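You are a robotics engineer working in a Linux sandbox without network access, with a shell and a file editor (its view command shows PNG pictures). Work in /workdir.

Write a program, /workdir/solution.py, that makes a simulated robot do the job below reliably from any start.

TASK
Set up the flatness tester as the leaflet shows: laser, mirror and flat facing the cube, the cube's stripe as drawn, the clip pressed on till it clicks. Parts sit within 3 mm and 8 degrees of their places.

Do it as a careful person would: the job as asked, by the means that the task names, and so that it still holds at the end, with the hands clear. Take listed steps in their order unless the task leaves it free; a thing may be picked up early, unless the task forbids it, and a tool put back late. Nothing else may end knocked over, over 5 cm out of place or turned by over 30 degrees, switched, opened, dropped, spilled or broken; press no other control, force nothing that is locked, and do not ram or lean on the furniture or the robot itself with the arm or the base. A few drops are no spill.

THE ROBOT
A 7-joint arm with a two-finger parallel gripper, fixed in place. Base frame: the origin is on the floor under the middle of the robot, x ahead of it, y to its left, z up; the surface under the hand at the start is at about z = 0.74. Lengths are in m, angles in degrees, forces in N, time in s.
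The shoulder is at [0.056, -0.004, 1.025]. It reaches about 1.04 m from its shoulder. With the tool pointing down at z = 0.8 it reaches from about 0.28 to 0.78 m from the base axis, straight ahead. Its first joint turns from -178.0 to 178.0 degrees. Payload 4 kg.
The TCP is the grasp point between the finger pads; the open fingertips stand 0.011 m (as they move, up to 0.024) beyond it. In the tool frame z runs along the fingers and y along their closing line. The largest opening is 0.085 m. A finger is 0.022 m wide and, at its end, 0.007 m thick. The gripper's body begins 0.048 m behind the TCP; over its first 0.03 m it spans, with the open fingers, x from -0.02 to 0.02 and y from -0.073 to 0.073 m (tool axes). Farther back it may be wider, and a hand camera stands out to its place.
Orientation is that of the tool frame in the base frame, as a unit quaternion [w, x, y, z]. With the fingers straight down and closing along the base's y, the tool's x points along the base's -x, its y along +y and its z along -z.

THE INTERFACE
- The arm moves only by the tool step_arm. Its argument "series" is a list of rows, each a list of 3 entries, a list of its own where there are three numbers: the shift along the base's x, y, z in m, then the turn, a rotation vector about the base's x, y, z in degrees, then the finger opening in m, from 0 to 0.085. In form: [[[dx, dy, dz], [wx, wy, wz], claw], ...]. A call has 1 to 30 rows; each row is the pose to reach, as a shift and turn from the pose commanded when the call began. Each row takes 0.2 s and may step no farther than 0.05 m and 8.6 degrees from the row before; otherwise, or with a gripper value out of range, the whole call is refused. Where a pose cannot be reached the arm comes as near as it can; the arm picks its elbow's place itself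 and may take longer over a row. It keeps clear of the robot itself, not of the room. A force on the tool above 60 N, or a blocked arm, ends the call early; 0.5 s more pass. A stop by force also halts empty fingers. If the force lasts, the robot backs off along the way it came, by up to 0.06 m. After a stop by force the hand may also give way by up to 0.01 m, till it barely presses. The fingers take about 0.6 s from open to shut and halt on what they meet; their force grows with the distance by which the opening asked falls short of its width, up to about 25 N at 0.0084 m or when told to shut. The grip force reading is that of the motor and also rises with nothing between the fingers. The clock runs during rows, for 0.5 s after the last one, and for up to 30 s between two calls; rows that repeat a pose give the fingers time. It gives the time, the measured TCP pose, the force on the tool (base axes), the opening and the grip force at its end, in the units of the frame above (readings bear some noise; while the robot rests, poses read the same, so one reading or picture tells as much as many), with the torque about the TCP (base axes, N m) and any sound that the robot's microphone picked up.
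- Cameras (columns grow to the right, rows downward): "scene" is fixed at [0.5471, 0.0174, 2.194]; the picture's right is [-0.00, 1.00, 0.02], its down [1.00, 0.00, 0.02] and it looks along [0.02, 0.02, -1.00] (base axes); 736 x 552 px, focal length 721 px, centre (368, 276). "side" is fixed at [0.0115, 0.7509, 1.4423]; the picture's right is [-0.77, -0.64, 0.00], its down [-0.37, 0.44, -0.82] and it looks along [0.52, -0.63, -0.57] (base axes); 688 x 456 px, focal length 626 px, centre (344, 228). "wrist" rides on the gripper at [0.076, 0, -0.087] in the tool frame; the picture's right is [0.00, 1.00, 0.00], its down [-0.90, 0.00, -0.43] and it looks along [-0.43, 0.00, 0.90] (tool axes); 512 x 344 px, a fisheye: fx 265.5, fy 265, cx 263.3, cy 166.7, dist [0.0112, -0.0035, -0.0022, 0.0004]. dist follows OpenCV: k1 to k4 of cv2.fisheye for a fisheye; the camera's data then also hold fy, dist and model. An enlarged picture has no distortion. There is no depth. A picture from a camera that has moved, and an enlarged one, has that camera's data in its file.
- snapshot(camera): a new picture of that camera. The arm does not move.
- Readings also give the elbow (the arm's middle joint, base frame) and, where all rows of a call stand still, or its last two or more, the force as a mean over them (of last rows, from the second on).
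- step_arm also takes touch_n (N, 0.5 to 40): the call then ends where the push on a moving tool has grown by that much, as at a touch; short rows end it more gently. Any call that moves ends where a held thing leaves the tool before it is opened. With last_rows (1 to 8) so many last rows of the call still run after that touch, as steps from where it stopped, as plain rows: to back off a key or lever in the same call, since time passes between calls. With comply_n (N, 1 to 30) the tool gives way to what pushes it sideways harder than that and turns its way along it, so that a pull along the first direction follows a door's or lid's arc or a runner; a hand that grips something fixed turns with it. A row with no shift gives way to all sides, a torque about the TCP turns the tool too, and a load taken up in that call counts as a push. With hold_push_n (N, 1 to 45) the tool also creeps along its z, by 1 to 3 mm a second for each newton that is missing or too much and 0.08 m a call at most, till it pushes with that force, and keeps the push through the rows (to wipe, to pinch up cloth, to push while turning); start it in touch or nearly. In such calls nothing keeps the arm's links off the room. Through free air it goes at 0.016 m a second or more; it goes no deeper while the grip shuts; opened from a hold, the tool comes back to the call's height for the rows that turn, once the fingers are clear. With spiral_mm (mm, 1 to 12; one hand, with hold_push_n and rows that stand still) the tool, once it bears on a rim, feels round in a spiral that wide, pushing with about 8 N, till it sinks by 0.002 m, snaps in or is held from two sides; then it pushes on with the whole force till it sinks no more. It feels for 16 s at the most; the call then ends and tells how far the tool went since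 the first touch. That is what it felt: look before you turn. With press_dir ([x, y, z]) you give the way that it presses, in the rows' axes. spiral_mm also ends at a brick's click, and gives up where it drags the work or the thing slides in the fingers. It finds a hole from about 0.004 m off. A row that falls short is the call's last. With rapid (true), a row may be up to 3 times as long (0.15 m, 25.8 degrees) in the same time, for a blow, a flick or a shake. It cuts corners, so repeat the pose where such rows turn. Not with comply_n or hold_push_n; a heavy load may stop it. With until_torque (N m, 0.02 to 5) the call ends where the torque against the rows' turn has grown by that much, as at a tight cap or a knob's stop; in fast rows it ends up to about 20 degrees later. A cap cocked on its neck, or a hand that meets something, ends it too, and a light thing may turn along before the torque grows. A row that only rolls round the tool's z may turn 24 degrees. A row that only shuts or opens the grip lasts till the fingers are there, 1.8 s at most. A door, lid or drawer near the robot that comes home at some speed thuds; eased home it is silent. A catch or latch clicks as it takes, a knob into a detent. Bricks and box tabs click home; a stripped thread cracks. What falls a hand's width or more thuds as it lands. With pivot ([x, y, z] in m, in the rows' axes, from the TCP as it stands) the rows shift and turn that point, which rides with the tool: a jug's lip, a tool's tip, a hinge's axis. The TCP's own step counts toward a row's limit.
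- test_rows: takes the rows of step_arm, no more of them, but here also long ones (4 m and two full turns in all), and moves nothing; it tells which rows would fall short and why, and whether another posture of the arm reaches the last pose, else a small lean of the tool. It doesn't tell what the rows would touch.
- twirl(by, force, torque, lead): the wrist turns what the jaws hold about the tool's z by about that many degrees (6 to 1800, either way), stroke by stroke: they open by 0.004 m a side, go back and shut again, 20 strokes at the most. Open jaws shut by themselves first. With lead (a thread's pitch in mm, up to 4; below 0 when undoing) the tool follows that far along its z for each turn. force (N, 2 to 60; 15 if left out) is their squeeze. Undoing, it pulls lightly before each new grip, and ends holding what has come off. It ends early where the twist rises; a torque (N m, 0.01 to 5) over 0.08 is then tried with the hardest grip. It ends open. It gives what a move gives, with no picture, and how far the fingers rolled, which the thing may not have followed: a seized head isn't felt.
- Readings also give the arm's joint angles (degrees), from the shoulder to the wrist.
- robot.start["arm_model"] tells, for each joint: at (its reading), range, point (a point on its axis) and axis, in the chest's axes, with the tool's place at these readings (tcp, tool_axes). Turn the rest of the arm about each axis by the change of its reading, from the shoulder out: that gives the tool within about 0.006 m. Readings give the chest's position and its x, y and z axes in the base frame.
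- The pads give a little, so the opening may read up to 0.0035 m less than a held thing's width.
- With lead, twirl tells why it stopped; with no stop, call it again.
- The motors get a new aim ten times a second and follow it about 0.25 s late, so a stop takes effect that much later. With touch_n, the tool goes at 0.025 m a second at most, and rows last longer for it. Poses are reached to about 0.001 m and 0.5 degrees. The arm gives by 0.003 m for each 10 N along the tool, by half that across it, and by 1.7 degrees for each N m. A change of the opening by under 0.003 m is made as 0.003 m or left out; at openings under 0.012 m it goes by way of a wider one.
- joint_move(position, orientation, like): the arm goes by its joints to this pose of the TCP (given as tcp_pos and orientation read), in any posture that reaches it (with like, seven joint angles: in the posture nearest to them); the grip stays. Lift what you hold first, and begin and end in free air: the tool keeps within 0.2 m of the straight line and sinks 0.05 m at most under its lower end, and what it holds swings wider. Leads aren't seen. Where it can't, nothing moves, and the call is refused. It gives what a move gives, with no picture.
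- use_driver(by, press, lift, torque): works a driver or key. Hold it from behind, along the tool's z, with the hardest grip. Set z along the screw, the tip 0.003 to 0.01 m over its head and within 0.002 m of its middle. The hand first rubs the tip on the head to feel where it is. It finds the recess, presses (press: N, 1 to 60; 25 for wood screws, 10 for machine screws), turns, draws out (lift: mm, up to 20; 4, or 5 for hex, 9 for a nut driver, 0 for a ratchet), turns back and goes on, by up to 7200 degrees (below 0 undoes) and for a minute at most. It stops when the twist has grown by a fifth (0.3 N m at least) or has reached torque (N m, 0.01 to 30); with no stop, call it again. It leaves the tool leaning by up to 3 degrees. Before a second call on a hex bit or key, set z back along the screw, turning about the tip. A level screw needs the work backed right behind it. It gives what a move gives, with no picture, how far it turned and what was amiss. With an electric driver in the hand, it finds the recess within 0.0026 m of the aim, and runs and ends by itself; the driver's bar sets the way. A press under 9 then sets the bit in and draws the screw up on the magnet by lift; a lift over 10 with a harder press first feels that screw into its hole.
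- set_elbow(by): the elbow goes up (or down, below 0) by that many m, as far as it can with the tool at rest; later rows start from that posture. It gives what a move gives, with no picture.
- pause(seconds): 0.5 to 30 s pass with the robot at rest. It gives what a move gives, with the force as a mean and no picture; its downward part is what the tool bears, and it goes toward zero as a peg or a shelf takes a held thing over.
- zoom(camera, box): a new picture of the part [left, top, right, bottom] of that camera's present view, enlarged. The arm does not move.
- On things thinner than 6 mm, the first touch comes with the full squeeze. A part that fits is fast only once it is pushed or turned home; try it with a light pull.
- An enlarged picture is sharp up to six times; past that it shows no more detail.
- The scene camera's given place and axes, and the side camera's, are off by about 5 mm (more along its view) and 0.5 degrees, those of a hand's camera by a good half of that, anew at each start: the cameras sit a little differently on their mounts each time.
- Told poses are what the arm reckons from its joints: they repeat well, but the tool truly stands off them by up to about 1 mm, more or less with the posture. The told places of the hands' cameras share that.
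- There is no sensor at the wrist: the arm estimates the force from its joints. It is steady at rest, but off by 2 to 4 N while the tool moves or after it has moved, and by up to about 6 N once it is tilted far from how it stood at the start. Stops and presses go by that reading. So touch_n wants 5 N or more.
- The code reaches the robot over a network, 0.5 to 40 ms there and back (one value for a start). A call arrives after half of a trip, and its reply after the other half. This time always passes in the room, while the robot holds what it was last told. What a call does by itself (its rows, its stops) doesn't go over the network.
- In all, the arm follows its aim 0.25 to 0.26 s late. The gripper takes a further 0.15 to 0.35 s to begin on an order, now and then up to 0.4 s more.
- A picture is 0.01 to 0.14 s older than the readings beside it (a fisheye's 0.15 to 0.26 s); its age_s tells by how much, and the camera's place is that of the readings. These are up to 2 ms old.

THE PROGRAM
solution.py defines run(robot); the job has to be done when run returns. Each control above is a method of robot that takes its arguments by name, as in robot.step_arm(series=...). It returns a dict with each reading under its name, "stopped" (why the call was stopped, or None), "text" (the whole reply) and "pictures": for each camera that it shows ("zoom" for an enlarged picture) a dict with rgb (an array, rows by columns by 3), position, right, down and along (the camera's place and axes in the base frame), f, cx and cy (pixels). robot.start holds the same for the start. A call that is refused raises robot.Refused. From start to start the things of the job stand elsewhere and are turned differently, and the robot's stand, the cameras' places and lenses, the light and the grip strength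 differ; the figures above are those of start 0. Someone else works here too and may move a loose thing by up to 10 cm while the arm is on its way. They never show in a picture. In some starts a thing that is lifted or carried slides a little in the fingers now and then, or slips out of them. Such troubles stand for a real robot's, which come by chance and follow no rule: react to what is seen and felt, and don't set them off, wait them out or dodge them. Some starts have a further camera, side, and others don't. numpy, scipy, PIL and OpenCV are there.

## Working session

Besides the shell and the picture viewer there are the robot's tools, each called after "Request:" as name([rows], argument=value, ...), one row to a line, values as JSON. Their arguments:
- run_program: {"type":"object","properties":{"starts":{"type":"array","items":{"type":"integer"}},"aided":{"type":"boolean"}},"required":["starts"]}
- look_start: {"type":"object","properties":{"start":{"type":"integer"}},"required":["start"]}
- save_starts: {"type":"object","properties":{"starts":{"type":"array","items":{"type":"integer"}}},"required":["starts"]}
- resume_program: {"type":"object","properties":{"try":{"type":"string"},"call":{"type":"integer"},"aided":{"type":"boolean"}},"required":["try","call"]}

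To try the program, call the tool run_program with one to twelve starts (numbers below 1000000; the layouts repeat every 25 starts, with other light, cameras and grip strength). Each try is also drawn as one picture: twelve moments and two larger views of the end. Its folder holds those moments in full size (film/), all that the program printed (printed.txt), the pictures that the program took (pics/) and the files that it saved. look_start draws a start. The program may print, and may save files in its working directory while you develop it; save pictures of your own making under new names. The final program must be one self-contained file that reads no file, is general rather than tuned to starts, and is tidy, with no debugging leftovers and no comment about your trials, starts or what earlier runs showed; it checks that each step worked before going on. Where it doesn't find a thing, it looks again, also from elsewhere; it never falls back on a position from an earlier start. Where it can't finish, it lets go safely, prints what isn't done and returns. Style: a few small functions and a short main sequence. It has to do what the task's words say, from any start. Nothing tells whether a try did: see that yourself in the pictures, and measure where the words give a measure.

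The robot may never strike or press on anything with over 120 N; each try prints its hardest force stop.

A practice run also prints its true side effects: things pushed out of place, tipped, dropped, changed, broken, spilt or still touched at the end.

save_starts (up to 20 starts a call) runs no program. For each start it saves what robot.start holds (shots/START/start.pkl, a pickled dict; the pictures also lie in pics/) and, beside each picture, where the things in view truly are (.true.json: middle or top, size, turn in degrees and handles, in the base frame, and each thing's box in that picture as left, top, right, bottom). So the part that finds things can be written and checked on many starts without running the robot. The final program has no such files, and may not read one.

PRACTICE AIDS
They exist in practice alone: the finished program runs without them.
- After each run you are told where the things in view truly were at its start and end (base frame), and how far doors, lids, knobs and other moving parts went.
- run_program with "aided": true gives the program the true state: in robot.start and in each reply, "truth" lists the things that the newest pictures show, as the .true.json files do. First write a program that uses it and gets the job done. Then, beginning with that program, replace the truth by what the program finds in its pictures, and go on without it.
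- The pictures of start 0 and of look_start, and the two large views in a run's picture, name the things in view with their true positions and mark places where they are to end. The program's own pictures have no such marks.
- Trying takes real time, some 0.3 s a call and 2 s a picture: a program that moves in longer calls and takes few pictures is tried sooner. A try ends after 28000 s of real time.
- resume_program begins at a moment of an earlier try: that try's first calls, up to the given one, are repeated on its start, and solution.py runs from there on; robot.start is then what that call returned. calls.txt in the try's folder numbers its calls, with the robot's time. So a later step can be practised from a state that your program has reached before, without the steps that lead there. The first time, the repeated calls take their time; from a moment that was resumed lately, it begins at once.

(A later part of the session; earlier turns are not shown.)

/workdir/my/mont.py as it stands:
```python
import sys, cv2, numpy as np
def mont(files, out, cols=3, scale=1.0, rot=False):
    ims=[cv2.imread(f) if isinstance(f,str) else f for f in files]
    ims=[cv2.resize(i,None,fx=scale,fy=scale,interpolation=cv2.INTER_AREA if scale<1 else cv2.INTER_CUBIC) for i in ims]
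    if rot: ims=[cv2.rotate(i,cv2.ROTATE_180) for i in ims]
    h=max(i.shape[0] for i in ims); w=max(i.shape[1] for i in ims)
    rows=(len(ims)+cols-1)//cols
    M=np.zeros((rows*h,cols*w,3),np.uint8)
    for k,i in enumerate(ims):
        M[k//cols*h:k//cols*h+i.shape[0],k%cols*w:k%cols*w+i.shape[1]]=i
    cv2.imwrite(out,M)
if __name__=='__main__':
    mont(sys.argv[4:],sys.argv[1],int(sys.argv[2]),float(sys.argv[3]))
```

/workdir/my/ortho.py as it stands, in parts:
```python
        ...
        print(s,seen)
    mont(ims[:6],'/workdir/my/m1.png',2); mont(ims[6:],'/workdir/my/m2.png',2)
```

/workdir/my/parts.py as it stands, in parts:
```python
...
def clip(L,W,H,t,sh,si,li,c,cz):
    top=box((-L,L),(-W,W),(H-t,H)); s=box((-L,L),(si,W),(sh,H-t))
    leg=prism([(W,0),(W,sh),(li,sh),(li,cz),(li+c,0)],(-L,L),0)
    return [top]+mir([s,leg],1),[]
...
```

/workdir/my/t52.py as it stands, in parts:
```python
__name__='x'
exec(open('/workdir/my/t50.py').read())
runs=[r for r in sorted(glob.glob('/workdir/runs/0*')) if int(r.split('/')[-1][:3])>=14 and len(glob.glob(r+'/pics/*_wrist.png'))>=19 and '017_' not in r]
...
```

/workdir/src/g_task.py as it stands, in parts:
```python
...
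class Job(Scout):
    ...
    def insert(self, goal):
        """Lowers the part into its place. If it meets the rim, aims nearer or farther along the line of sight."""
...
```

View /workdir/runs/039_start7000/film.png

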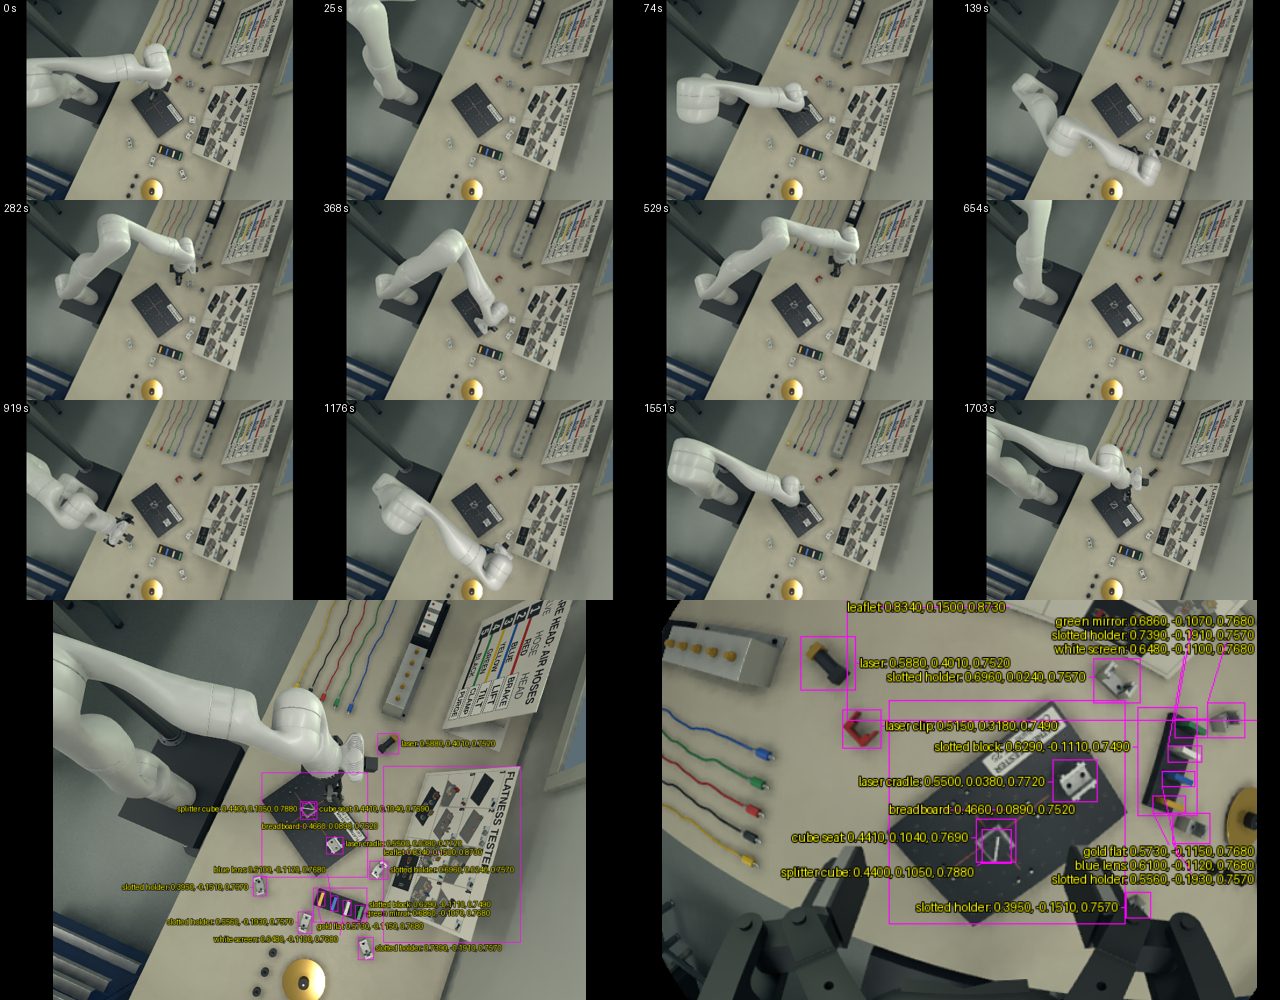

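```bash
cd /workdir; cat > my/pp.py <<'E'
# pp.py RUN FROM TO COLS: the enlarged pictures of a run
import sys,glob,cv2,numpy as np
sys.path.insert(0,'/workdir/my')
from mont import mont
num=lambda f:int(f.split('/')[-1].split('_')[0])
fs=sorted(glob.glob(f'/workdir/runs/{sys.argv[1]}/pics/*zoom*.png'),key=num)
S=1500//int(sys.argv[4]); ims=[]
for f in [f for f in fs if int(sys.argv[2])<=num(f)<=int(sys.argv[3])]:
    im=cv2.imread(f); im=np.clip(255*(im/255.)**.65,0,255).astype(np.uint8); im=cv2.resize(im,(S,S),interpolation=cv2.INTER_AREA)
    cv2.putText(im,'%d'%num(f),(4,18),0,.6,(0,0,255),2); ims.append(im)
mont(ims,'/workdir/my/m2.png',int(sys.argv[4]))
E
python3 my/pp.py 039_start7000 186 251 6
```

```text
(no output)
```

View /workdir/my/m2.png

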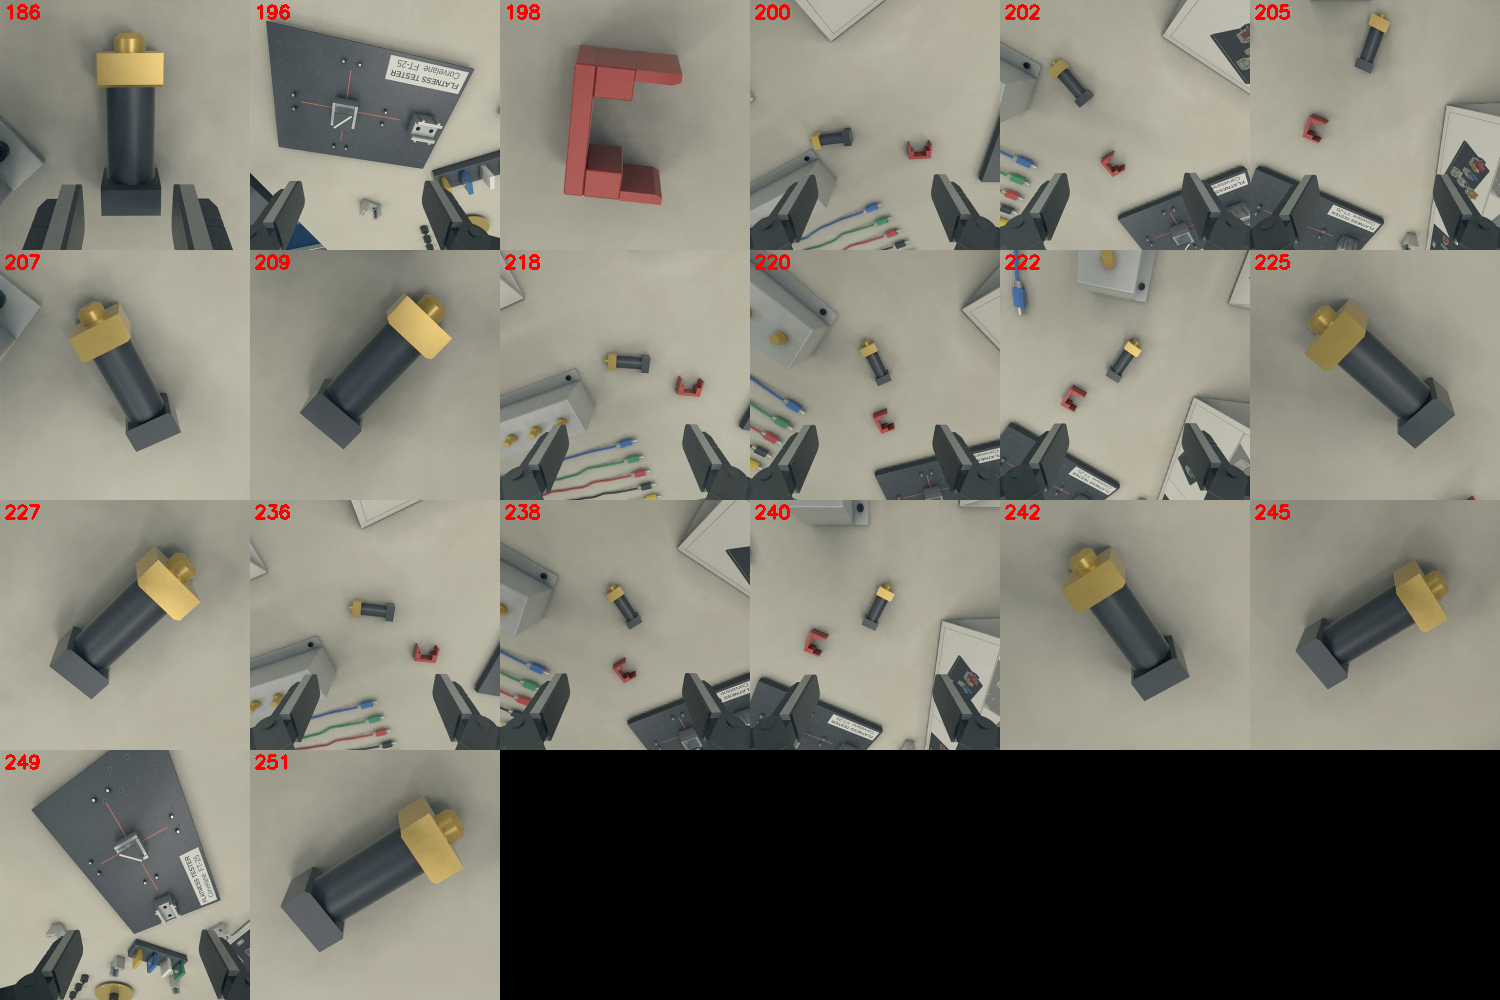

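```bash
cd /workdir; ls; wc -l src/*.py; cat src/c_plan.py
```

```text
__pycache__
my
pics
runs
shots
solution.py
src
src_v1
src_v2
src_v3
src_v4
src_v5
src_v6
start0
  274 src/a_shapes.py
  200 src/b_vision.py
  239 src/c_plan.py
  126 src/d_motion.py
  116 src/e_bench.py
  156 src/f_survey.py
  533 src/g_task.py
 1644 total

# ---------------------------------------------------------------- the hand and the room it needs

SHOULDER = np.array([.06, 0, 1.025])
UPPER_ARM, FOREARM, HAND_LENGTH = .4208, .3143, .3096
CAMERA = np.array([.076, 0, -.087])
HAND_BODY = [box((-40, 40), (-44, 44), (-190, -76)), box((-45, 45), (-45, 45), (-330, -190)),
             box((60, 92), (-15, 15), (-118, -79)), box((90, 103), (-15, 15), (-118, -88)),
             box((40, 88), (-50, 50), (-170, -118)), box((-61, -37), (-26, 26), (-135, -74))]
FINGERS_DOWN = np.diag([-1., 1, -1, 1])
PUSH, RUN_UP = .04, .014                             # how far a stroke pushes a part, and goes at most to meet it
MARGIN = .005                                        # between an open finger and the part


def tool_pose(position, heading, pitch=0., roll=0.):
    return frame(position, (0, 0, heading)) @ frame(turn=(0, pitch, 0)) @ frame(turn=(roll, 0, 0)) @ FINGERS_DOWN


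def tool_angles(pose):
    """Heading, pitch and roll of a tool pose."""
    return Rotation.from_matrix((pose @ FINGERS_DOWN)[:3, :3]).as_euler('ZYX', degrees=True)


def bearing(point):
    return np.degrees(np.arctan2(point[1] - SHOULDER[1], point[0] - SHOULDER[0]))


def tip_length(width):
    """How far the fingertips stand beyond the TCP at this opening."""
    return np.sqrt(.0575 ** 2 - (width / 2 - .0057) ** 2) - .033


def finger_boxes(width, opening):
    """The room that the fingers take between two openings, and the palm, in the tool frame (mm)."""
    inner, outer, tip = 500 * width, 500 * opening, 1000 * tip_length(width)
    finger = [box((-11, 11), (inner, outer + 8), (tip - 12, tip)),
              box((-11, 11), (inner, outer + 13), (tip - 38, tip - 10)),
              box((-20, 20), (inner, outer + 33), (-78, 1000 * tip_length(opening) - 35))]
    return [b for link in finger for b in mirrored(link, 1)] + [box((-20, 20), (-66, 66), (-95, -48))]


def hand_points(width, opening):
    """Points all over the hand's surface, closest together at the fingertips."""
    points = []
    for corners in finger_boxes(width, opening) + HAND_BODY:
        low, high = corners.min(0), corners.max(0)
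        step = 4.5 if high[2] > 0 else 9 if high[2] > -40 else 15
        grid = box(*(np.linspace(a, b, int(np.ceil((b - a) / step)) + 1) for a, b in zip(low, high)))
        points.append(grid[((grid == low) | (grid == high)).any(1)])
    return np.vstack(points) / 1000


def posture(tools):
    """For tool poses, with the elbow up: the wrist's distance from the shoulder, its bend and its roll."""
    x, z = tools[..., :3, 0], tools[..., :3, 2]
    arm = tools[..., :3, 3] - HAND_LENGTH * z - SHOULDER
    reach, ahead = norm(arm, axis=-1), unit(arm)
    slant = np.arccos(np.clip((reach ** 2 + FOREARM ** 2 - UPPER_ARM ** 2) / (2 * reach * FOREARM), -1, 1))[..., None]
    forearm = np.cos(slant) * ahead - np.sin(slant) * unit(UP - ahead[..., 2:] * ahead)
    bend = np.degrees(np.arccos(np.clip(dot(forearm, z), -1, 1)))
    return reach, bend, np.degrees(np.arctan2(dot(np.cross(x, forearm), z), dot(x, forearm)))


def drawn_in(tool):
    """The tool pose, moved toward the base if the arm can't stretch so far."""
    arm = tool[:3, 3] - HAND_LENGTH * tool[:3, 2] - SHOULDER
    excess = norm(arm[:2]) - np.sqrt(max(.729 ** 2 - arm[2] ** 2, 0))
    return nudged(tool, -unit(arm * (1, 1, 0)) * max(excess, 0))


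def in_range(tools):
    reach, bend, roll = posture(tools)
    return np.all((reach < .733) & (bend < 116) & (abs(roll) < 174))


def strain(tools):
    """How awkward tool poses are for the arm; infinite where it can't take them."""
    reach, bend, roll = posture(tools)
    cost = (np.maximum(reach - .70, 0) / .015 + np.maximum(abs(roll) - 140, 0) / 15
            + np.maximum(35 - bend, 0) / 10 + np.maximum(bend - 105, 0) / 5)
    return np.where((reach < .729) & (reach > .27) & (bend > 15) & (bend < 114) & (abs(roll) < 168), cost, np.inf)


def effort(tools):
    """How awkward tool poses are to grip or let go in, and to rise from."""
    usable = (tools[:, 2, 2] < -.53) & (abs(tools[:, 2, 1]) < .6)
    costs = np.full(len(tools), np.inf)
    costs[usable] = (lean(tools[usable]) / 28) ** 2 + strain(tools[usable]) + strain(raised(tools[usable], .04)) / 2
    return costs


class Ground:
    """A map of how high things stand on the bench."""
    ORIGIN, CELL, SIZE = np.array([.1, -.8]), .002, (550, 800)
    PLACES = ORIGIN + CELL * np.indices(SIZE).transpose(1, 2, 0)

    def __init__(self, heights):
        self.heights, self.widened = heights, {}

    @classmethod
    def cells(cls, points):
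        return np.clip(np.rint((points[..., :2] - cls.ORIGIN) / cls.CELL).astype(int), 0, np.array(cls.SIZE) - 1)

    @classmethod
    def disc(cls, radius):
        return cv2.getStructuringElement(cv2.MORPH_ELLIPSE, (2 * round(radius / cls.CELL) + 1,) * 2)

    def depth(self, points, margin):
        """How far each point must rise to be above all that stands within `margin` of it."""
        if margin not in self.widened:
            self.widened[margin] = cv2.dilate(self.heights, self.disc(margin))
        cells = self.cells(points)
        return self.widened[margin][cells[..., 0], cells[..., 1]] - points[..., 2]

    def overlap(self, points, margin):
        return self.depth(points, margin).max(-1)

    def openness(self, level):
        """A map of how well a part at this level could be gripped: away from all that is higher, and in easy reach."""
        room = ndimage.distance_transform_edt(self.heights < level + .005) * self.CELL
        radius = norm(self.PLACES, axis=2)
        return np.minimum(room, .09) - abs(radius - .5) / 5 - np.maximum(radius - .8, 0)


# ---------------------------------------------------------------- grasps

def grasps_across(part, axis):
    """Tool poses, in the part's frame, that close along one of its axes, and a cost for each."""
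    shape, closing = part.shape, np.eye(3)[axis]
    width, sides = (shape.high - shape.low)[axis], []
    for face in (shape.low[axis] + .0003, shape.high[axis] - .0003):
        grid = box(*([face] if k == axis else np.arange(shape.low[k] + .0007, shape.high[k], .0015) for k in range(3)))
        sides.append(grid[shape.contains(grid)] - shape.middle)
    tips = box(np.arange(-40, 41, 4), [0], np.arange(-16, 20, 2)) / 1000
    poses, costs, across = [], [], np.eye(4)
    across[:3, :3] = np.roll(np.eye(3), axis - 1, 0)
    for angle in range(0, 360, 5):
        tool = frame(shape.middle, closing * angle) @ across
        faces = [side @ tool[:3, :3] for side in sides]
        under = [(abs(f[:, 0] - tips[:, :1]) < .0105) & (f[:, 2] < tips[:, 2:] - .001) & (f[:, 2] > tips[:, 2:] - .037)
                 for f in faces]
        area = 2.25 * np.minimum(under[0].sum(1), under[1].sum(1))
        off_centre = abs(under[0] @ faces[0][:, 0]) / np.maximum(under[0].sum(1), 1)
        behind = tips[:, 2] - carry(inv(tool), shape.corners)[:, 2].min()
        for k in np.flatnonzero((area > 15) & (behind < .045)):
            grasp = tool @ frame(tips[k] - UP * tip_length(width))
            poses += [grasp, grasp @ np.diag([-1., -1, 1, 1])]
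            costs += [150 / area[k] + off_centre[k] / .015 + abs(tips[k, 0]) / .03 + part.grip_cost[axis]] * 2
    return poses, costs


class Grasps:
    """All the ways to grip a part."""

    def __init__(self, part):
        found = [grasps_across(part, axis) for axis in range(3)]
        self.poses, self.costs = np.array(sum((f[0] for f in found), [])), np.array(sum((f[1] for f in found), []))
        self.axes = np.repeat(range(3), [len(f[0]) for f in found])
        self.widths = part.shape.high - part.shape.low
        self.points = [hand_points(width, min(width + 2 * MARGIN, .085)) for width in self.widths]

    def room_cost(self, k, pose, ground):
        return crowding(ground, carry(pose @ self.poses[k], self.points[self.axes[k]]))

    def best(self, poses, ground, tool, beat=np.inf, among=True):
        """The cheapest grasp that suits these poses of the part, coming from this tool pose: its cost and index."""
        turning = .3 * (1 - self.poses[:, :3, 0] @ (inv(poses[0]) @ tool)[:3, 0])
        costs, best = self.costs + turning + sum(effort(pose @ self.poses) for pose in poses), (beat, None)
        costs = np.where(among, costs, np.inf)
        for k in np.argsort(costs):
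            cost = costs[k]
            if cost >= best[0]:
                break
            for pose in poses:
                cost += self.room_cost(k, pose, ground) if cost < best[0] else 0
            best = min(best, (cost, k), key=lambda choice: choice[0])
        return best

    def shun(self, k):
        """Makes a grasp that failed, and those much like it, dearer."""
        self.costs += 1.5 * (dot(self.poses[:, :3, :3], self.poses[k, :3, :3]).sum(1) > 2.9)


def crowding(ground, points):
    """How tight the room is for the hand; infinite where it would touch something."""
    if ground.overlap(points, .002) > -.002:
        return np.inf
    upper = points[points[:, 2] > TABLE + .05]
    return .7 * (ground.overlap(points, .006) > -.004) + .5 * (ground.overlap(upper, .016) > -.012)


def push_ways(part, bare):
    """The directions in which a part can slide to more room and no farther off, each with the room that it gains."""
    body, centre = carry(part.pose, part.shape.points), part.centre()
    openness = bare.openness(body[:, 2].min())
    for way in ring((0, 0, 0), 1, n=16):
        end = centre + way * PUSH
        gain = openness[tuple(Ground.cells(end))] - openness[tuple(Ground.cells(centre))]
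        free = bare.overlap(body + way * np.linspace(.01, PUSH, 4)[:, None, None], 0).max() < .003
        if free and gain > .002 and norm(end[:2]) < max(norm(centre[:2]), .8):
            yield way, gain


def push_leans(centre):
    """Tool poses with the shut fingertips at the origin, for pushing a thing at this point; the easiest first."""
    leans = np.array([tool_pose((0, 0, 0), heading, pitch) @ frame(-UP * tip_length(0)) @ spin(twist)
                      for pitch in (0, 15, 30, 37, 44, 51) for heading in range(0, 360, 15 if pitch else 360)
                      for twist in range(0, 360, 30)])
    costs = effort(frame(centre) @ leans)
    return [(costs[k], leans[k]) for k in np.argsort(costs)[:np.isfinite(costs).sum()]]


def plan_push(part, ground, bare):
    """How the shut fingertips can push or drag a part to where there is more room: the tool's first pose and the
    direction. They should meet it squarely, low and in line with its middle. `bare` is the ground without the part."""
    hand, centre, body = hand_points(0, 0), part.centre(), carry(part.pose, part.shape.corners) - part.centre()
    spots = centre + box(*[np.arange(-.048, .05, .004)] * 2, [0])
    ways, best = list(push_ways(part, bare)), (np.inf, None)
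    for ease, tool in push_leans(centre):
        if not ways or ease + min(-100 * gain for _, gain in ways) > best[0]:
            break
        points, fingers = carry(tool, hand), carry(tool, hand[hand[:, 2] > -.02])
        starts = spots + UP * (ground.overlap(points + spots[:, None], .002) + .003)[:, None]
        for way, gain in ways:
            moved, aside = fingers + starts[:, None] + way * RUN_UP, np.cross(UP, way)
            hits = np.all([ground.depth(moved + aside * off, 0) > .002 for off in (-.005, .005)], 0)
            hits &= bare.depth(moved, 0) < 0
            met = np.einsum('ij,ijk->ik', hits, moved - centre) / np.maximum(hits.sum(1), 1)[:, None]
            tipping = (met[:, 2] - body[:, 2].min()) / (body @ way).max()
            costs = 20 / (hits.sum(1) + 1e-9) + tipping ** 2 + (met @ aside / .004) ** 2 - 100 * gain
            for k in np.argsort(costs)[:min(12, (hits.sum(1) > 2).sum())]:
                path = starts[k] + way * np.linspace(0, PUSH + RUN_UP / 2, 6)[:, None]
                ends = np.array([nudged(tool, path[0]), nudged(tool, path[-1])])
                cost = costs[k] + effort(ends).max()
                if cost < best[0]:
                    cost += 2 * crowding(bare, np.vstack(points + path[:, None]))
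                    best = min(best, (cost, (ends[0], way)), key=lambda choice: choice[0])
    return best[1]
```

```bash
cd /workdir; cat src/g_task.py
```

```text
# ---------------------------------------------------------------- finding things

# The tool's heading, pitch and distance for the looks at the board.
BOARD_LOOKS = (90, 20, .24), (90, 0, .12), (180, 30, .2), (180, 0, .12), (270, 0, .12), (270, 20, .24)
SAG = .025                                           # how far a carried part may slide down in the fingers


class Scout:
    """Finds and measures the things on the bench with the hand camera."""

    def __init__(self, robot):
        self.arm, self.bench = Arm(robot), Bench()
        self.held, self.in_hand, self.edges, self.surveys = None, None, None, 0

    def hand(self):
        width = self.arm.reply['grip_width']
        return hand_points(*sorted((width, self.arm.opening or width)))

    def travel(self, goal):
        points = self.hand()
        if self.held:
            load = carry(self.in_hand, self.held.shape.points[::4])
            points = np.vstack([points, load, *(load - SAG * tool[2, :3] for tool in (self.arm.pose, goal))])
        self.arm.travel(goal, self.bench.ground(), points)

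    def straighten(self):
        """Brings the arm back to its usual posture, well above the bench."""
        with suppress(Trouble):
            self.travel(HOME)
        self.arm.untwist([HOME, *STATIONS[3:7]])

    def go(self, goal):
        self.travel(goal)
        if self.arm.twisted(limit=100):
            self.straighten()
            self.travel(goal)

    def face(self, point, distance, like=None):
        like = tool_pose(point, tool_angles(self.arm.pose)[0]) if like is None else like
        self.go(viewpoint(point, distance, like, self.bench.ground(), self.hand()))

    def frame_up(self, shape, pose, margin):
        corners = carry(pose, shape.corners)
        return self.arm.zoom(np.vstack([corners + step for step in box(*[(-margin, margin)] * 3)]))

    def look(self, part, like=None, distance=.075, margin=.006):
        self.face(part.centre(), distance, like)
        return self.frame_up(part.shape, part.pose, margin)

    def look_around(self, point):
        views, point = [], np.r_[point[:2], TABLE + .02]
        for heading in (120, 180, 240):
            self.face(point, .17, tool_pose(point, bearing(point) + heading))
            views.append(self.arm.zoom(point + ring((0, 0, 0), .16)))
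        return Finder(views, self.bench, point)

    def locate(self, part, view, turns=range(-8, 9, 4), span=.008):
        """Measures a part that lies about where it is thought to; tells whether it is there."""
        shape, others = part.shape, self.bench.things(part)
        guesses = [nudged(part.pose, turn=UP * turn, about=shape.middle) for turn in turns]
        pose = measure(view, shape, guesses, span, LYING, others)
        if agreement(view, shape, pose, others) > .68:
            leaning = fit(view, shape, pose, LOOSE, others, .0015)
        else:
            leaning = measure_leaning(view, shape, pose, span, others)
        better = evidence(view, shape, leaning, others) > 1.15 * max(evidence(view, shape, pose, others), 0) + CLEARLY
        if better and (shape is not BLOCK or lean(leaning) < 2):
            pose = leaning
        score = agreement(view, shape, pose, others)
        there = believed(score, pose, part.pose, shape.middle) and self.bench.vacant(part, pose)
        if there:
            part.pose = pose
        return there

    def identify(self, part):
        """Looks from several sides: tells whether this part lies at its pose, and settles which way round."""
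        shape, others, twins = part.shape, self.bench.things(part), part.shape.twins()
        natural, across = bearing(part.centre()) + 135, np.degrees(np.arctan2(part.pose[1, 1], part.pose[0, 1]))
        heading = natural + wrap(4 * (across + 45 - natural)) / 4
        tally, best = 10. * (np.arange(len(twins)) == 0), 0
        if part.up is not None:
            tally += 300 * (part.pose @ twins)[:, 2, :3] @ part.up
        for n, turn in enumerate((0, 90, 180, -90)):
            view = self.look(part, tool_pose((0, 0, 0), heading + turn), margin=.012)
            there = self.locate(part, view) if n else self.locate(part, view, range(0, 360, 6), .014)
            if not there or not (n or self.match_colour(part, view)):
                return False
            rivals = part.pose @ inv(twins[best]) @ twins
            tally += [evidence(view, shape, fit(view, shape, rival, LYING / 10, others, 0), others) for rival in rivals]
            best = tally.argmax()
            part.pose, part.unsure = rivals[best], (tally > tally[best] - CLEARLY).sum() > 1
            if n and not part.unsure:
                break
        return True

    def confirm(self, part):
        """Tells whether a part lies about where it is thought to. A cube may have rolled over on the spot."""
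        return self.identify(part) if part.unsure or part.shape is CUBE else self.locate(part, self.look(part))

    def match_colour(self, part, view):
        """Tells whether the part has the colour it should, and turns its pose so that the colour is at its +x end."""
        for way in (part.pose, part.pose @ spin(180)):
            if part.colour in (None, colour(view, part.shape, way, self.bench.things(part))):
                part.pose = way
                return True
        return False

    def leads(self, part, overview):
        """Poses in which a lost part may lie, the likeliest first; looks for more only when asked for them."""
        sides = part.sides if part.up is None else [part.up]
        spotted = (overview.slotted(part) or overview.leads(part, sides)) if overview else []
        yield from spotted[:1]
        if spotted or part.last_seen is not None:
            point = carry(spotted[0], part.shape.middle) if part.last_seen is None else part.last_seen
            nearby = self.look_around(point)
            yield from nearby.slotted(part)
            yield from nearby.leads(part, sides)[:2]
            yield from spotted[1:]
            part.up = None
            if part.host and part.host.pose is not None and norm((part.goals()[0][:3, 3] - point)[:2]) < .06:
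                yield raised(part.goals()[0], part.depth / 3)
            yield from nearby.leads(part, part.sides)
            yield from nearby.leads(part, part.sides, .025)
        if overview:
            yield from overview.leads(part, part.sides)

    def find(self, part, overview):
        for pose in self.leads(part, overview):
            found = False
            try:
                part.pose = pose
                found = self.identify(part)
            finally:
                part.pose = part.pose if found else None
            if found:
                return
        raise Trouble(f'the {part.name} was not found')

    def sight_board(self, guesses, span, like=None, distance=.2):
        """Looks at the whole board; gives the camera's pose and the board's, or None if it isn't there."""
        board = self.bench.board
        view, others = self.look(board, like, distance), self.bench.things(board)
        searched = measure(view, BOARD, guesses, span, 2 * LOOSE, others)
        unmoved = fit(view, BOARD, board.pose, 2 * LOOSE, others, .007)
        pose = max(searched, unmoved, key=lambda rival: evidence(view, BOARD, rival, others))
        return (view.pose, pose) if agreement(view, BOARD, pose, others) > .68 else None

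    def board_is_there(self):
        pose = self.bench.board.pose
        if pose is None:
            return False
        aside = tool_pose((0, 0, 0), tool_angles(self.arm.pose)[0] + 90)
        sighting = self.sight_board([pose], .015) or self.sight_board([pose], .015, aside, .24)
        if sighting is None:
            return False
        return norm(carry(sighting[1], BOARD.corners) - carry(pose, BOARD.corners), axis=1).max() < .007

    def check_board(self):
        if not self.board_is_there():
            raise Trouble('the board is not where it was')

    def find_board(self, views):
        """Finds the board, and from several looks at it, how the camera really sits on the hand."""
        board, sightings = self.bench.board, []
        places = box((.45, .7), (-.25, 0, .25), [TABLE])
        for span in (.14, .05):
            found = hunt(views, BOARD, [spin(yaw) for yaw in range(0, 360, 5)], places, span)[:6]
            places = [pose[:3, 3] for pose in found]
        if not found:
            raise Trouble('the board was not found')
        self.bench.shift(board, ranked(views, board, found, ())[0])
        for heading, pitch, distance in BOARD_LOOKS:
            guesses = [board.pose @ spin(turn + way) for turn in (-1.5, 0, 1.5) for way in (0, 180)]
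            like = tool_pose((0, 0, 0), bearing(board.centre()) + heading, pitch)
            sighting = self.sight_board(guesses, .012 if sightings else .035, like, distance)
            if sighting:
                sightings.append(sighting)
                self.bench.shift(board, levelled(sighting[1], BOARD.middle))
        if len(sightings) < 4:
            raise Trouble('the board was not found')
        fix, pose = camera_error(sightings)
        self.bench.shift(board, pose)
        self.arm.mount = self.arm.mount @ fix
        return [View(view.picture, view.pose @ fix, view.blinds) for view in views]

    def survey(self, board_known):
        """Takes pictures of the whole bench, each time from slightly other places."""
        views, aside = [], spin((0, 5, -5)[self.surveys % 3])
        self.surveys += 1
        for pose in STATIONS:
            self.go(aside @ pose)
            views.append(self.arm.snapshot())
        views = views if board_known else self.find_board(views)
        self.edges = edge_heights(views)
        self.bench.map_clutter(self.edges)
        return Finder(views, self.bench)

    def take_stock(self, near):
        """Checks the things near a point, or without one those on the whole bench, and finds those that are lost."""
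        bench, board_known = self.bench, self.board_is_there()
        overview = None if board_known and near is not None else self.survey(board_known)
        things = sorted((bench.block, *bench.parts), key=lambda part: SEARCH_ORDER.index(part.shape))
        for part in things:
            if part.pose is not None and (overview or norm((part.centre() - near)[:2]) < .11):
                if not self.confirm(part):
                    part.lose()
        for part in things:
            if part.pose is None:
                self.find(part, overview)
                if overview:
                    bench.map_clutter(self.edges)
        if overview:
            self.check_board()
        if not bench.table_top.any():
            bench.map_table()
        for part in bench.parts:
            part.check_place()


# ---------------------------------------------------------------- the job

HOVER = .028                                         # above the rim, where a part is lined up with its place
FIRM = 40                                            # the hardest push on the clip, in newtons


class Job(Scout):
    """Moves the parts to their places."""

    def __init__(self, robot):
        super().__init__(robot)
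        self.grasp_sets, self.taken_from = {}, None

    def grasps(self, part):
        if part.shape not in self.grasp_sets:
            self.grasp_sets[part.shape] = Grasps(part)
        return self.grasp_sets[part.shape]

    def plan(self, part):
        """The grasp to use, if any, the pose to take the part to, and whether that is its place or only a free spot."""
        grasps, ground = self.grasps(part), self.bench.ground(part)

        def direct(start, beat):
            choice = (beat, None, None)
            for goal in part.goals():
                cost, k = grasps.best([start, goal], ground, self.arm.pose, choice[0])
                choice = choice if k is None else (cost, k, goal)
            return choice

        best = (*direct(part.pose, np.inf), True)
        if best[0] > 8:
            for spot in self.bench.free_spots(part, part.centre()):
                rest = direct(spot, 14)[0] + 6 - 3 * spot[2, 2]
                cost, k = grasps.best([part.pose, spot], ground, self.arm.pose, best[0] - rest)
                best = best if k is None else (cost + rest, k, spot, False)
        return best[1:]

    def push(self, part):
        """Pushes a part that can't be gripped where it lies into the open."""
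        arm, stroke = self.arm, plan_push(part, self.bench.ground(), self.bench.ground(part))
        if stroke is None:
            raise Trouble(f'there is no room to grip the {part.name}')
        start, way = stroke
        arm.grip(0)
        self.go(raised(start, .04))
        if not arm.slide(start, step=.005, touch_n=8):
            arm.slide(nudged(start, way * (PUSH + RUN_UP / 2)), step=.005, touch_n=10)
            part.pose = nudged(part.pose, way * PUSH)
            arm.slide(nudged(arm.pose, -way * RUN_UP / 2))
        arm.slide(raised(arm.pose, .06), step=.015)
        arm.opening = .085
        part.lose()
        self.find(part, None)

    def take_hold(self, part, k):
        """Shuts the fingers on a part, which sets it level if it sits in its place; gives its pose in the hand."""
        def gripped():
            return levelled(part.pose, part.shape.middle) if part.fitted else part.pose

        arm, grasps = self.arm, self.grasps(part)
        width, tool = grasps.widths[grasps.axes[k]], gripped() @ grasps.poses[k]
        opening = arm.opening = min(width + 2 * MARGIN, .085)
        lowest = carry(tool, grasps.points[grasps.axes[k]])[:, 2].min()
        self.go(raised(tool, carry(part.pose, part.shape.corners)[:, 2].max() + .008 - lowest))
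        if not self.locate(part, self.frame_up(part.shape, part.pose, .006)):
            raise Trouble(f'the {part.name} is not where it was')
        pose = gripped()
        tool = pose @ grasps.poses[k]
        arm.slide(raised(tool, arm.pose[2, 3] - tool[2, 3]))
        if arm.slide(tool, step=.005, touch_n=10):
            grasps.shun(k)
            raise Trouble(f'the fingers met something at the {part.name}')
        in_hand = inv(arm.pose) @ pose
        if not -.0045 < arm.grip(0) - width < .002:
            arm.grip(opening)
            grasps.shun(k)
            raise Trouble(f'the fingers missed the {part.name}')
        part.pose = pose
        return in_hand

    def let_go(self):
        self.arm.grip(self.arm.reply['grip_width'] + 2 * MARGIN + .001)
        self.arm.slide(raised(self.arm.aim, .024), step=.013)

    def pick(self, part, k):
        self.in_hand = self.take_hold(part, k)
        self.held, self.taken_from = part, part.pose
        part.lose()
        if self.arm.slide(raised(self.arm.aim, .02), step=.011):
            raise Trouble(f'the {part.name} did not come up')

    def tool_for(self, pose):
        """The tool pose that brings what is held to this pose."""
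        tool = pose @ inv(self.in_hand)
        if not in_range(tool) or self.bench.ground().overlap(carry(tool, self.hand()), 0) > .001:
            raise Trouble(f'the {self.held.name} has slid too far in the fingers')
        return tool

    def measure_held(self, view):
        """Measures how the part sits in the fingers; tells whether that worked."""
        shape, fingers = self.held.shape, view.blinds[0][0]
        view = View(view.picture, inv(self.arm.pose) @ view.pose, [(fingers, np.eye(4))])
        sight = unit(carry(self.in_hand, shape.middle) - view.eye)

        def best(turns, slack):
            guesses = [nudged(self.in_hand, sight * depth, Y * turn, shape.middle)
                       for turn in turns for depth in np.arange(-.003, .016, .003)]
            return measure(view, shape, guesses, (.002, .014), slack, normal=sight)

        slid, turned = best([0], SLIDING), best(range(-45, 46, 5), SWIVELLING)
        pose = turned if evidence(view, shape, turned) > evidence(view, shape, slid) + CLEARLY else slid
        seen = believed(agreement(view, shape, pose), pose, self.in_hand, shape.middle)
        if seen:
            self.in_hand = pose
        return seen

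    def line_up(self, goal):
        """Holds the part over its place, measures both, and gives the place anew."""
        part, host = self.held, self.held.host
        on_host = inv(host.pose) @ goal
        self.go(raised(goal, part.depth + HOVER) @ inv(self.in_hand))
        around = carry(goal, box((-.03, .03), (-.03, .03), [0]))
        view = self.arm.zoom(np.vstack([carry(self.arm.pose @ self.in_hand, 1.2 * part.shape.corners), around]))
        if not self.measure_held(view):
            raise Trouble(f'the {part.name} is not in the hand as it was')
        others = [*self.bench.things(host), (part.shape, self.arm.pose @ self.in_hand)]
        if host.shape is BOARD:
            slack = np.r_[.003, .003, .0005, .03, .03, .3]
            pose = measure(view, BOARD_CLOSE, [host.pose], .006, slack, others, focus=(goal[:3, 3], .045))
            score = agreement(view, BOARD_CLOSE, pose, others) * (evidence(view, BOARD, pose, others) > -8)
        else:
            pose = measure(view, host.shape, [host.pose], .006, LYING / 3, others)
            score = agreement(view, host.shape, pose, others)
        if not believed(score, pose, host.pose, on_host[:3, 3]):
            raise Trouble(f'the {host.name} is not where it was')
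        self.bench.shift(host, levelled(pose, about=on_host[:3, 3]))
        return host.pose @ on_host

    def insert(self, goal):
        """Lowers the part into its place. If it meets the rim, aims nearer or farther along the line of sight."""
        arm, part = self.arm, self.held
        for nearer in (0, .0012, -.0012, .0024, -.0024):
            goal = self.line_up(goal)
            tool = self.tool_for(nudged(goal, nearer * np.cross(UP, arm.pose[:3, 1])))
            if arm.slide(raised(tool, part.depth + .004)):
                raise Trouble(f'the {part.name} did not get to its place')
            if 'left the tool' in (arm.slide(raised(tool, -.0015), step=.002, touch_n=8) or ''):
                raise Trouble(f'the {part.name} slipped out')
            if arm.pose[2, 3] - tool[2, 3] < max(.003, part.depth / 4):
                return self.release(goal)
            arm.slide(raised(arm.pose, part.depth), step=.008)
        raise Trouble(f'the {part.name} will not go in')

    def set_down(self, spot):
        self.go(raised(spot, .025) @ inv(self.in_hand))
        self.measure_held(self.frame_up(self.held.shape, self.arm.pose @ self.in_hand, .01))
        self.lower(spot, self.tool_for(spot))

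    def lower(self, spot, tool):
        self.go(raised(tool, .02))
        self.arm.slide(raised(tool, -.002), step=.003, touch_n=8)
        self.release(spot)

    def put_down(self):
        """Lays what is held on a free spot, in whichever way suits the grip."""
        spots, ground = np.array(self.bench.free_spots(self.held, self.arm.pose[:3, 3])), self.bench.ground()
        self.measure_held(self.frame_up(self.held.shape, self.arm.pose @ self.in_hand, .01))
        tools = spots @ inv(self.in_hand)
        costs = effort(tools) + [crowding(ground, points) for points in carry(tools, self.hand())]
        costs += 3 - 3 * spots[:, 2, 2] + .3 * (1 - tools[:, :3, 0] @ self.arm.pose[:3, 0])
        hanging = tool_pose(spots[0][:3, 3], 180) @ self.in_hand
        anyhow = raised(hanging, TABLE - carry(hanging, self.held.shape.corners)[:, 2].min())
        spot = spots[costs.argmin()] if np.isfinite(costs.min()) else anyhow
        self.lower(spot, spot @ inv(self.in_hand))

    def release(self, pose):
        part, self.held = self.held, None
        part.pose = self.taken_from
        self.bench.shift(part, pose)
        self.let_go()

    def inspect(self, part):
        if not (self.confirm(part) and part.check_place()):
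            part.fitted = False
            raise Trouble(f'the {part.name} has left its place')

    def install(self, part):
        """Takes a part to its place, by way of a free spot if need be, and sees that it sits there."""
        for _ in range(6):
            k, target, final = self.plan(part)
            if k is None:
                self.push(part)
                continue
            self.pick(part, k)
            (self.insert if final else self.set_down)(target)
            part.up = None
            if not self.confirm(part):
                raise Trouble(f'the {part.name} did not stay where it was put')
            if part.check_place(tilt=5):
                return
        raise Trouble(f'the {part.name} is not in its place')

    def roll(self, laser):
        """Measures how far the laser has rolled in its cradle."""
        self.inspect(laser)
        view, flat = self.frame_up(LASER, laser.pose, .006), levelled(laser.pose, LASER.middle)
        rolled = [nudged(flat, turn=flat[:3, 0] * roll, about=LASER.middle) for roll in range(-32, 33, 4)]
        laser.pose = measure(view, LASER, rolled, .004, LOOSE / 2, self.bench.things(laser))
        return lean(laser.pose)

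    def level(self, laser):
        """The laser can roll in its cradle. A squeeze sets it level; left leaning slightly on a wall, it stays so."""
        grasps = self.grasps(laser)
        deep = (grasps.axes == 1) & (carry(grasps.poses, UP[None] * tip_length(.024))[:, 0, 2] < .005)
        for side in (-1, 1) * 5:
            if self.roll(laser) < 4:
                return
            flat = levelled(laser.pose, LASER.middle)
            k = grasps.best([flat], self.bench.ground(laser), self.arm.pose, among=deep)[1]
            if k is None:
                break
            in_hand = self.take_hold(laser, k)
            self.arm.slide(laser.pose @ frame(Y * side * .0007, X * side * -1.5) @ inv(in_hand))
            self.let_go()
        if self.roll(laser) > 7:
            laser.fitted = False
            raise Trouble('the laser does not lie level')

    def press(self, clip):
        """Pushes the clip down with the shut fingertips till it clicks."""
        arm, ground = self.arm, self.bench.ground()
        arm.grip(0)
        top = carry(clip.pose, UP * clip.shape.high[2])
        tools = np.array([tool_pose(top, heading, pitch) @ frame((.01 * np.sign(pitch), 0, -tip_length(0)))
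                          for heading in range(0, 360, 15) for pitch in range(-40, 41, 10)])
        room = [crowding(ground, points) for points in carry(raised(tools, .006), self.hand())]
        costs = 2 * effort(tools) + room + .3 * (1 - tools[:, :3, 0] @ arm.pose[:3, 0])
        if np.isinf(costs.min()):
            raise Trouble('there is no room to press the clip')
        tool = tools[costs.argmin()]
        self.go(raised(tool, .012))
        arm.slide(raised(tool, -.003), step=.002, touch_n=6)
        for _ in range(14):
            if arm.clicked or norm(arm.reply['force']) > FIRM or arm.pose[2, 3] < tool[2, 3] - .008:
                break
            arm.slide(raised(arm.aim, -.003))
        arm.slide(raised(tool, .03), step=.01)
        arm.grip(.085)
        self.inspect(clip)
        if not arm.clicked:
            raise Trouble('the clip has not clicked home')

    def assemble(self):
        """Does the steps that are still to do, then looks each part over once more."""
        for part in self.bench.parts:
            locked_in = self.arm.clicked and part.shape in (LASER, CLIP)
            if not part.fitted and not locked_in:
                self.install(part)
            if part.shape is CLIP and not self.arm.clicked:
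                self.press(part)
        self.level(next(part for part in self.bench.parts if part.shape is LASER))
        for part in self.bench.parts:
            self.inspect(part)
        self.check_board()

    def free_hand(self):
        """Gets the hand empty, open and clear, with the arm in its usual posture."""
        arm = self.arm
        for _ in range(2):
            arm.slide(raised(arm.pose, max(TABLE + .14 - arm.pose[2, 3], 0)), step=.015)
            if self.held and arm.grip(0) < .003:
                self.held.last_seen, self.held.up, self.held = arm.pose[:3, 3], None, None
        if arm.twisted():
            self.straighten()
        if self.held:
            self.put_down()
        arm.opening = .085

    def undone(self):
        parts = [f'{part.name} in its place' for part in self.bench.parts if not part.fitted]
        return parts + ['clip clicked'] * (not self.arm.clicked)

    def work(self):
        """Tells whether the job got done. After a trouble it looks again nearby, every third time all over."""
        trouble_at, failures = None, 0
        for _ in range(24):
            to_do, stocked = len(self.undone()), False
            try:
                self.free_hand()
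                self.take_stock(trouble_at)
                stocked = True
                self.assemble()
                return True
            except (Trouble, self.arm.robot.Refused) as trouble:
                print(f'Looking again: {trouble}')
                failures = 1 if len(self.undone()) < to_do else failures + 1
                trouble_at = self.arm.pose[:3, 3] if stocked and failures % 3 else None
        return False

    def draw_back(self):
        try:
            self.free_hand()
            self.go(HOME)
        except (Trouble, self.arm.robot.Refused) as trouble:
            print(f'Could not draw back: {trouble}')


def run(robot):
    job = Job(robot)
    done = job.work()
    job.draw_back()
    print('The flatness tester is set up.' if done else 'Not done: ' + ', '.join(job.undone() or ['the last check']))
```

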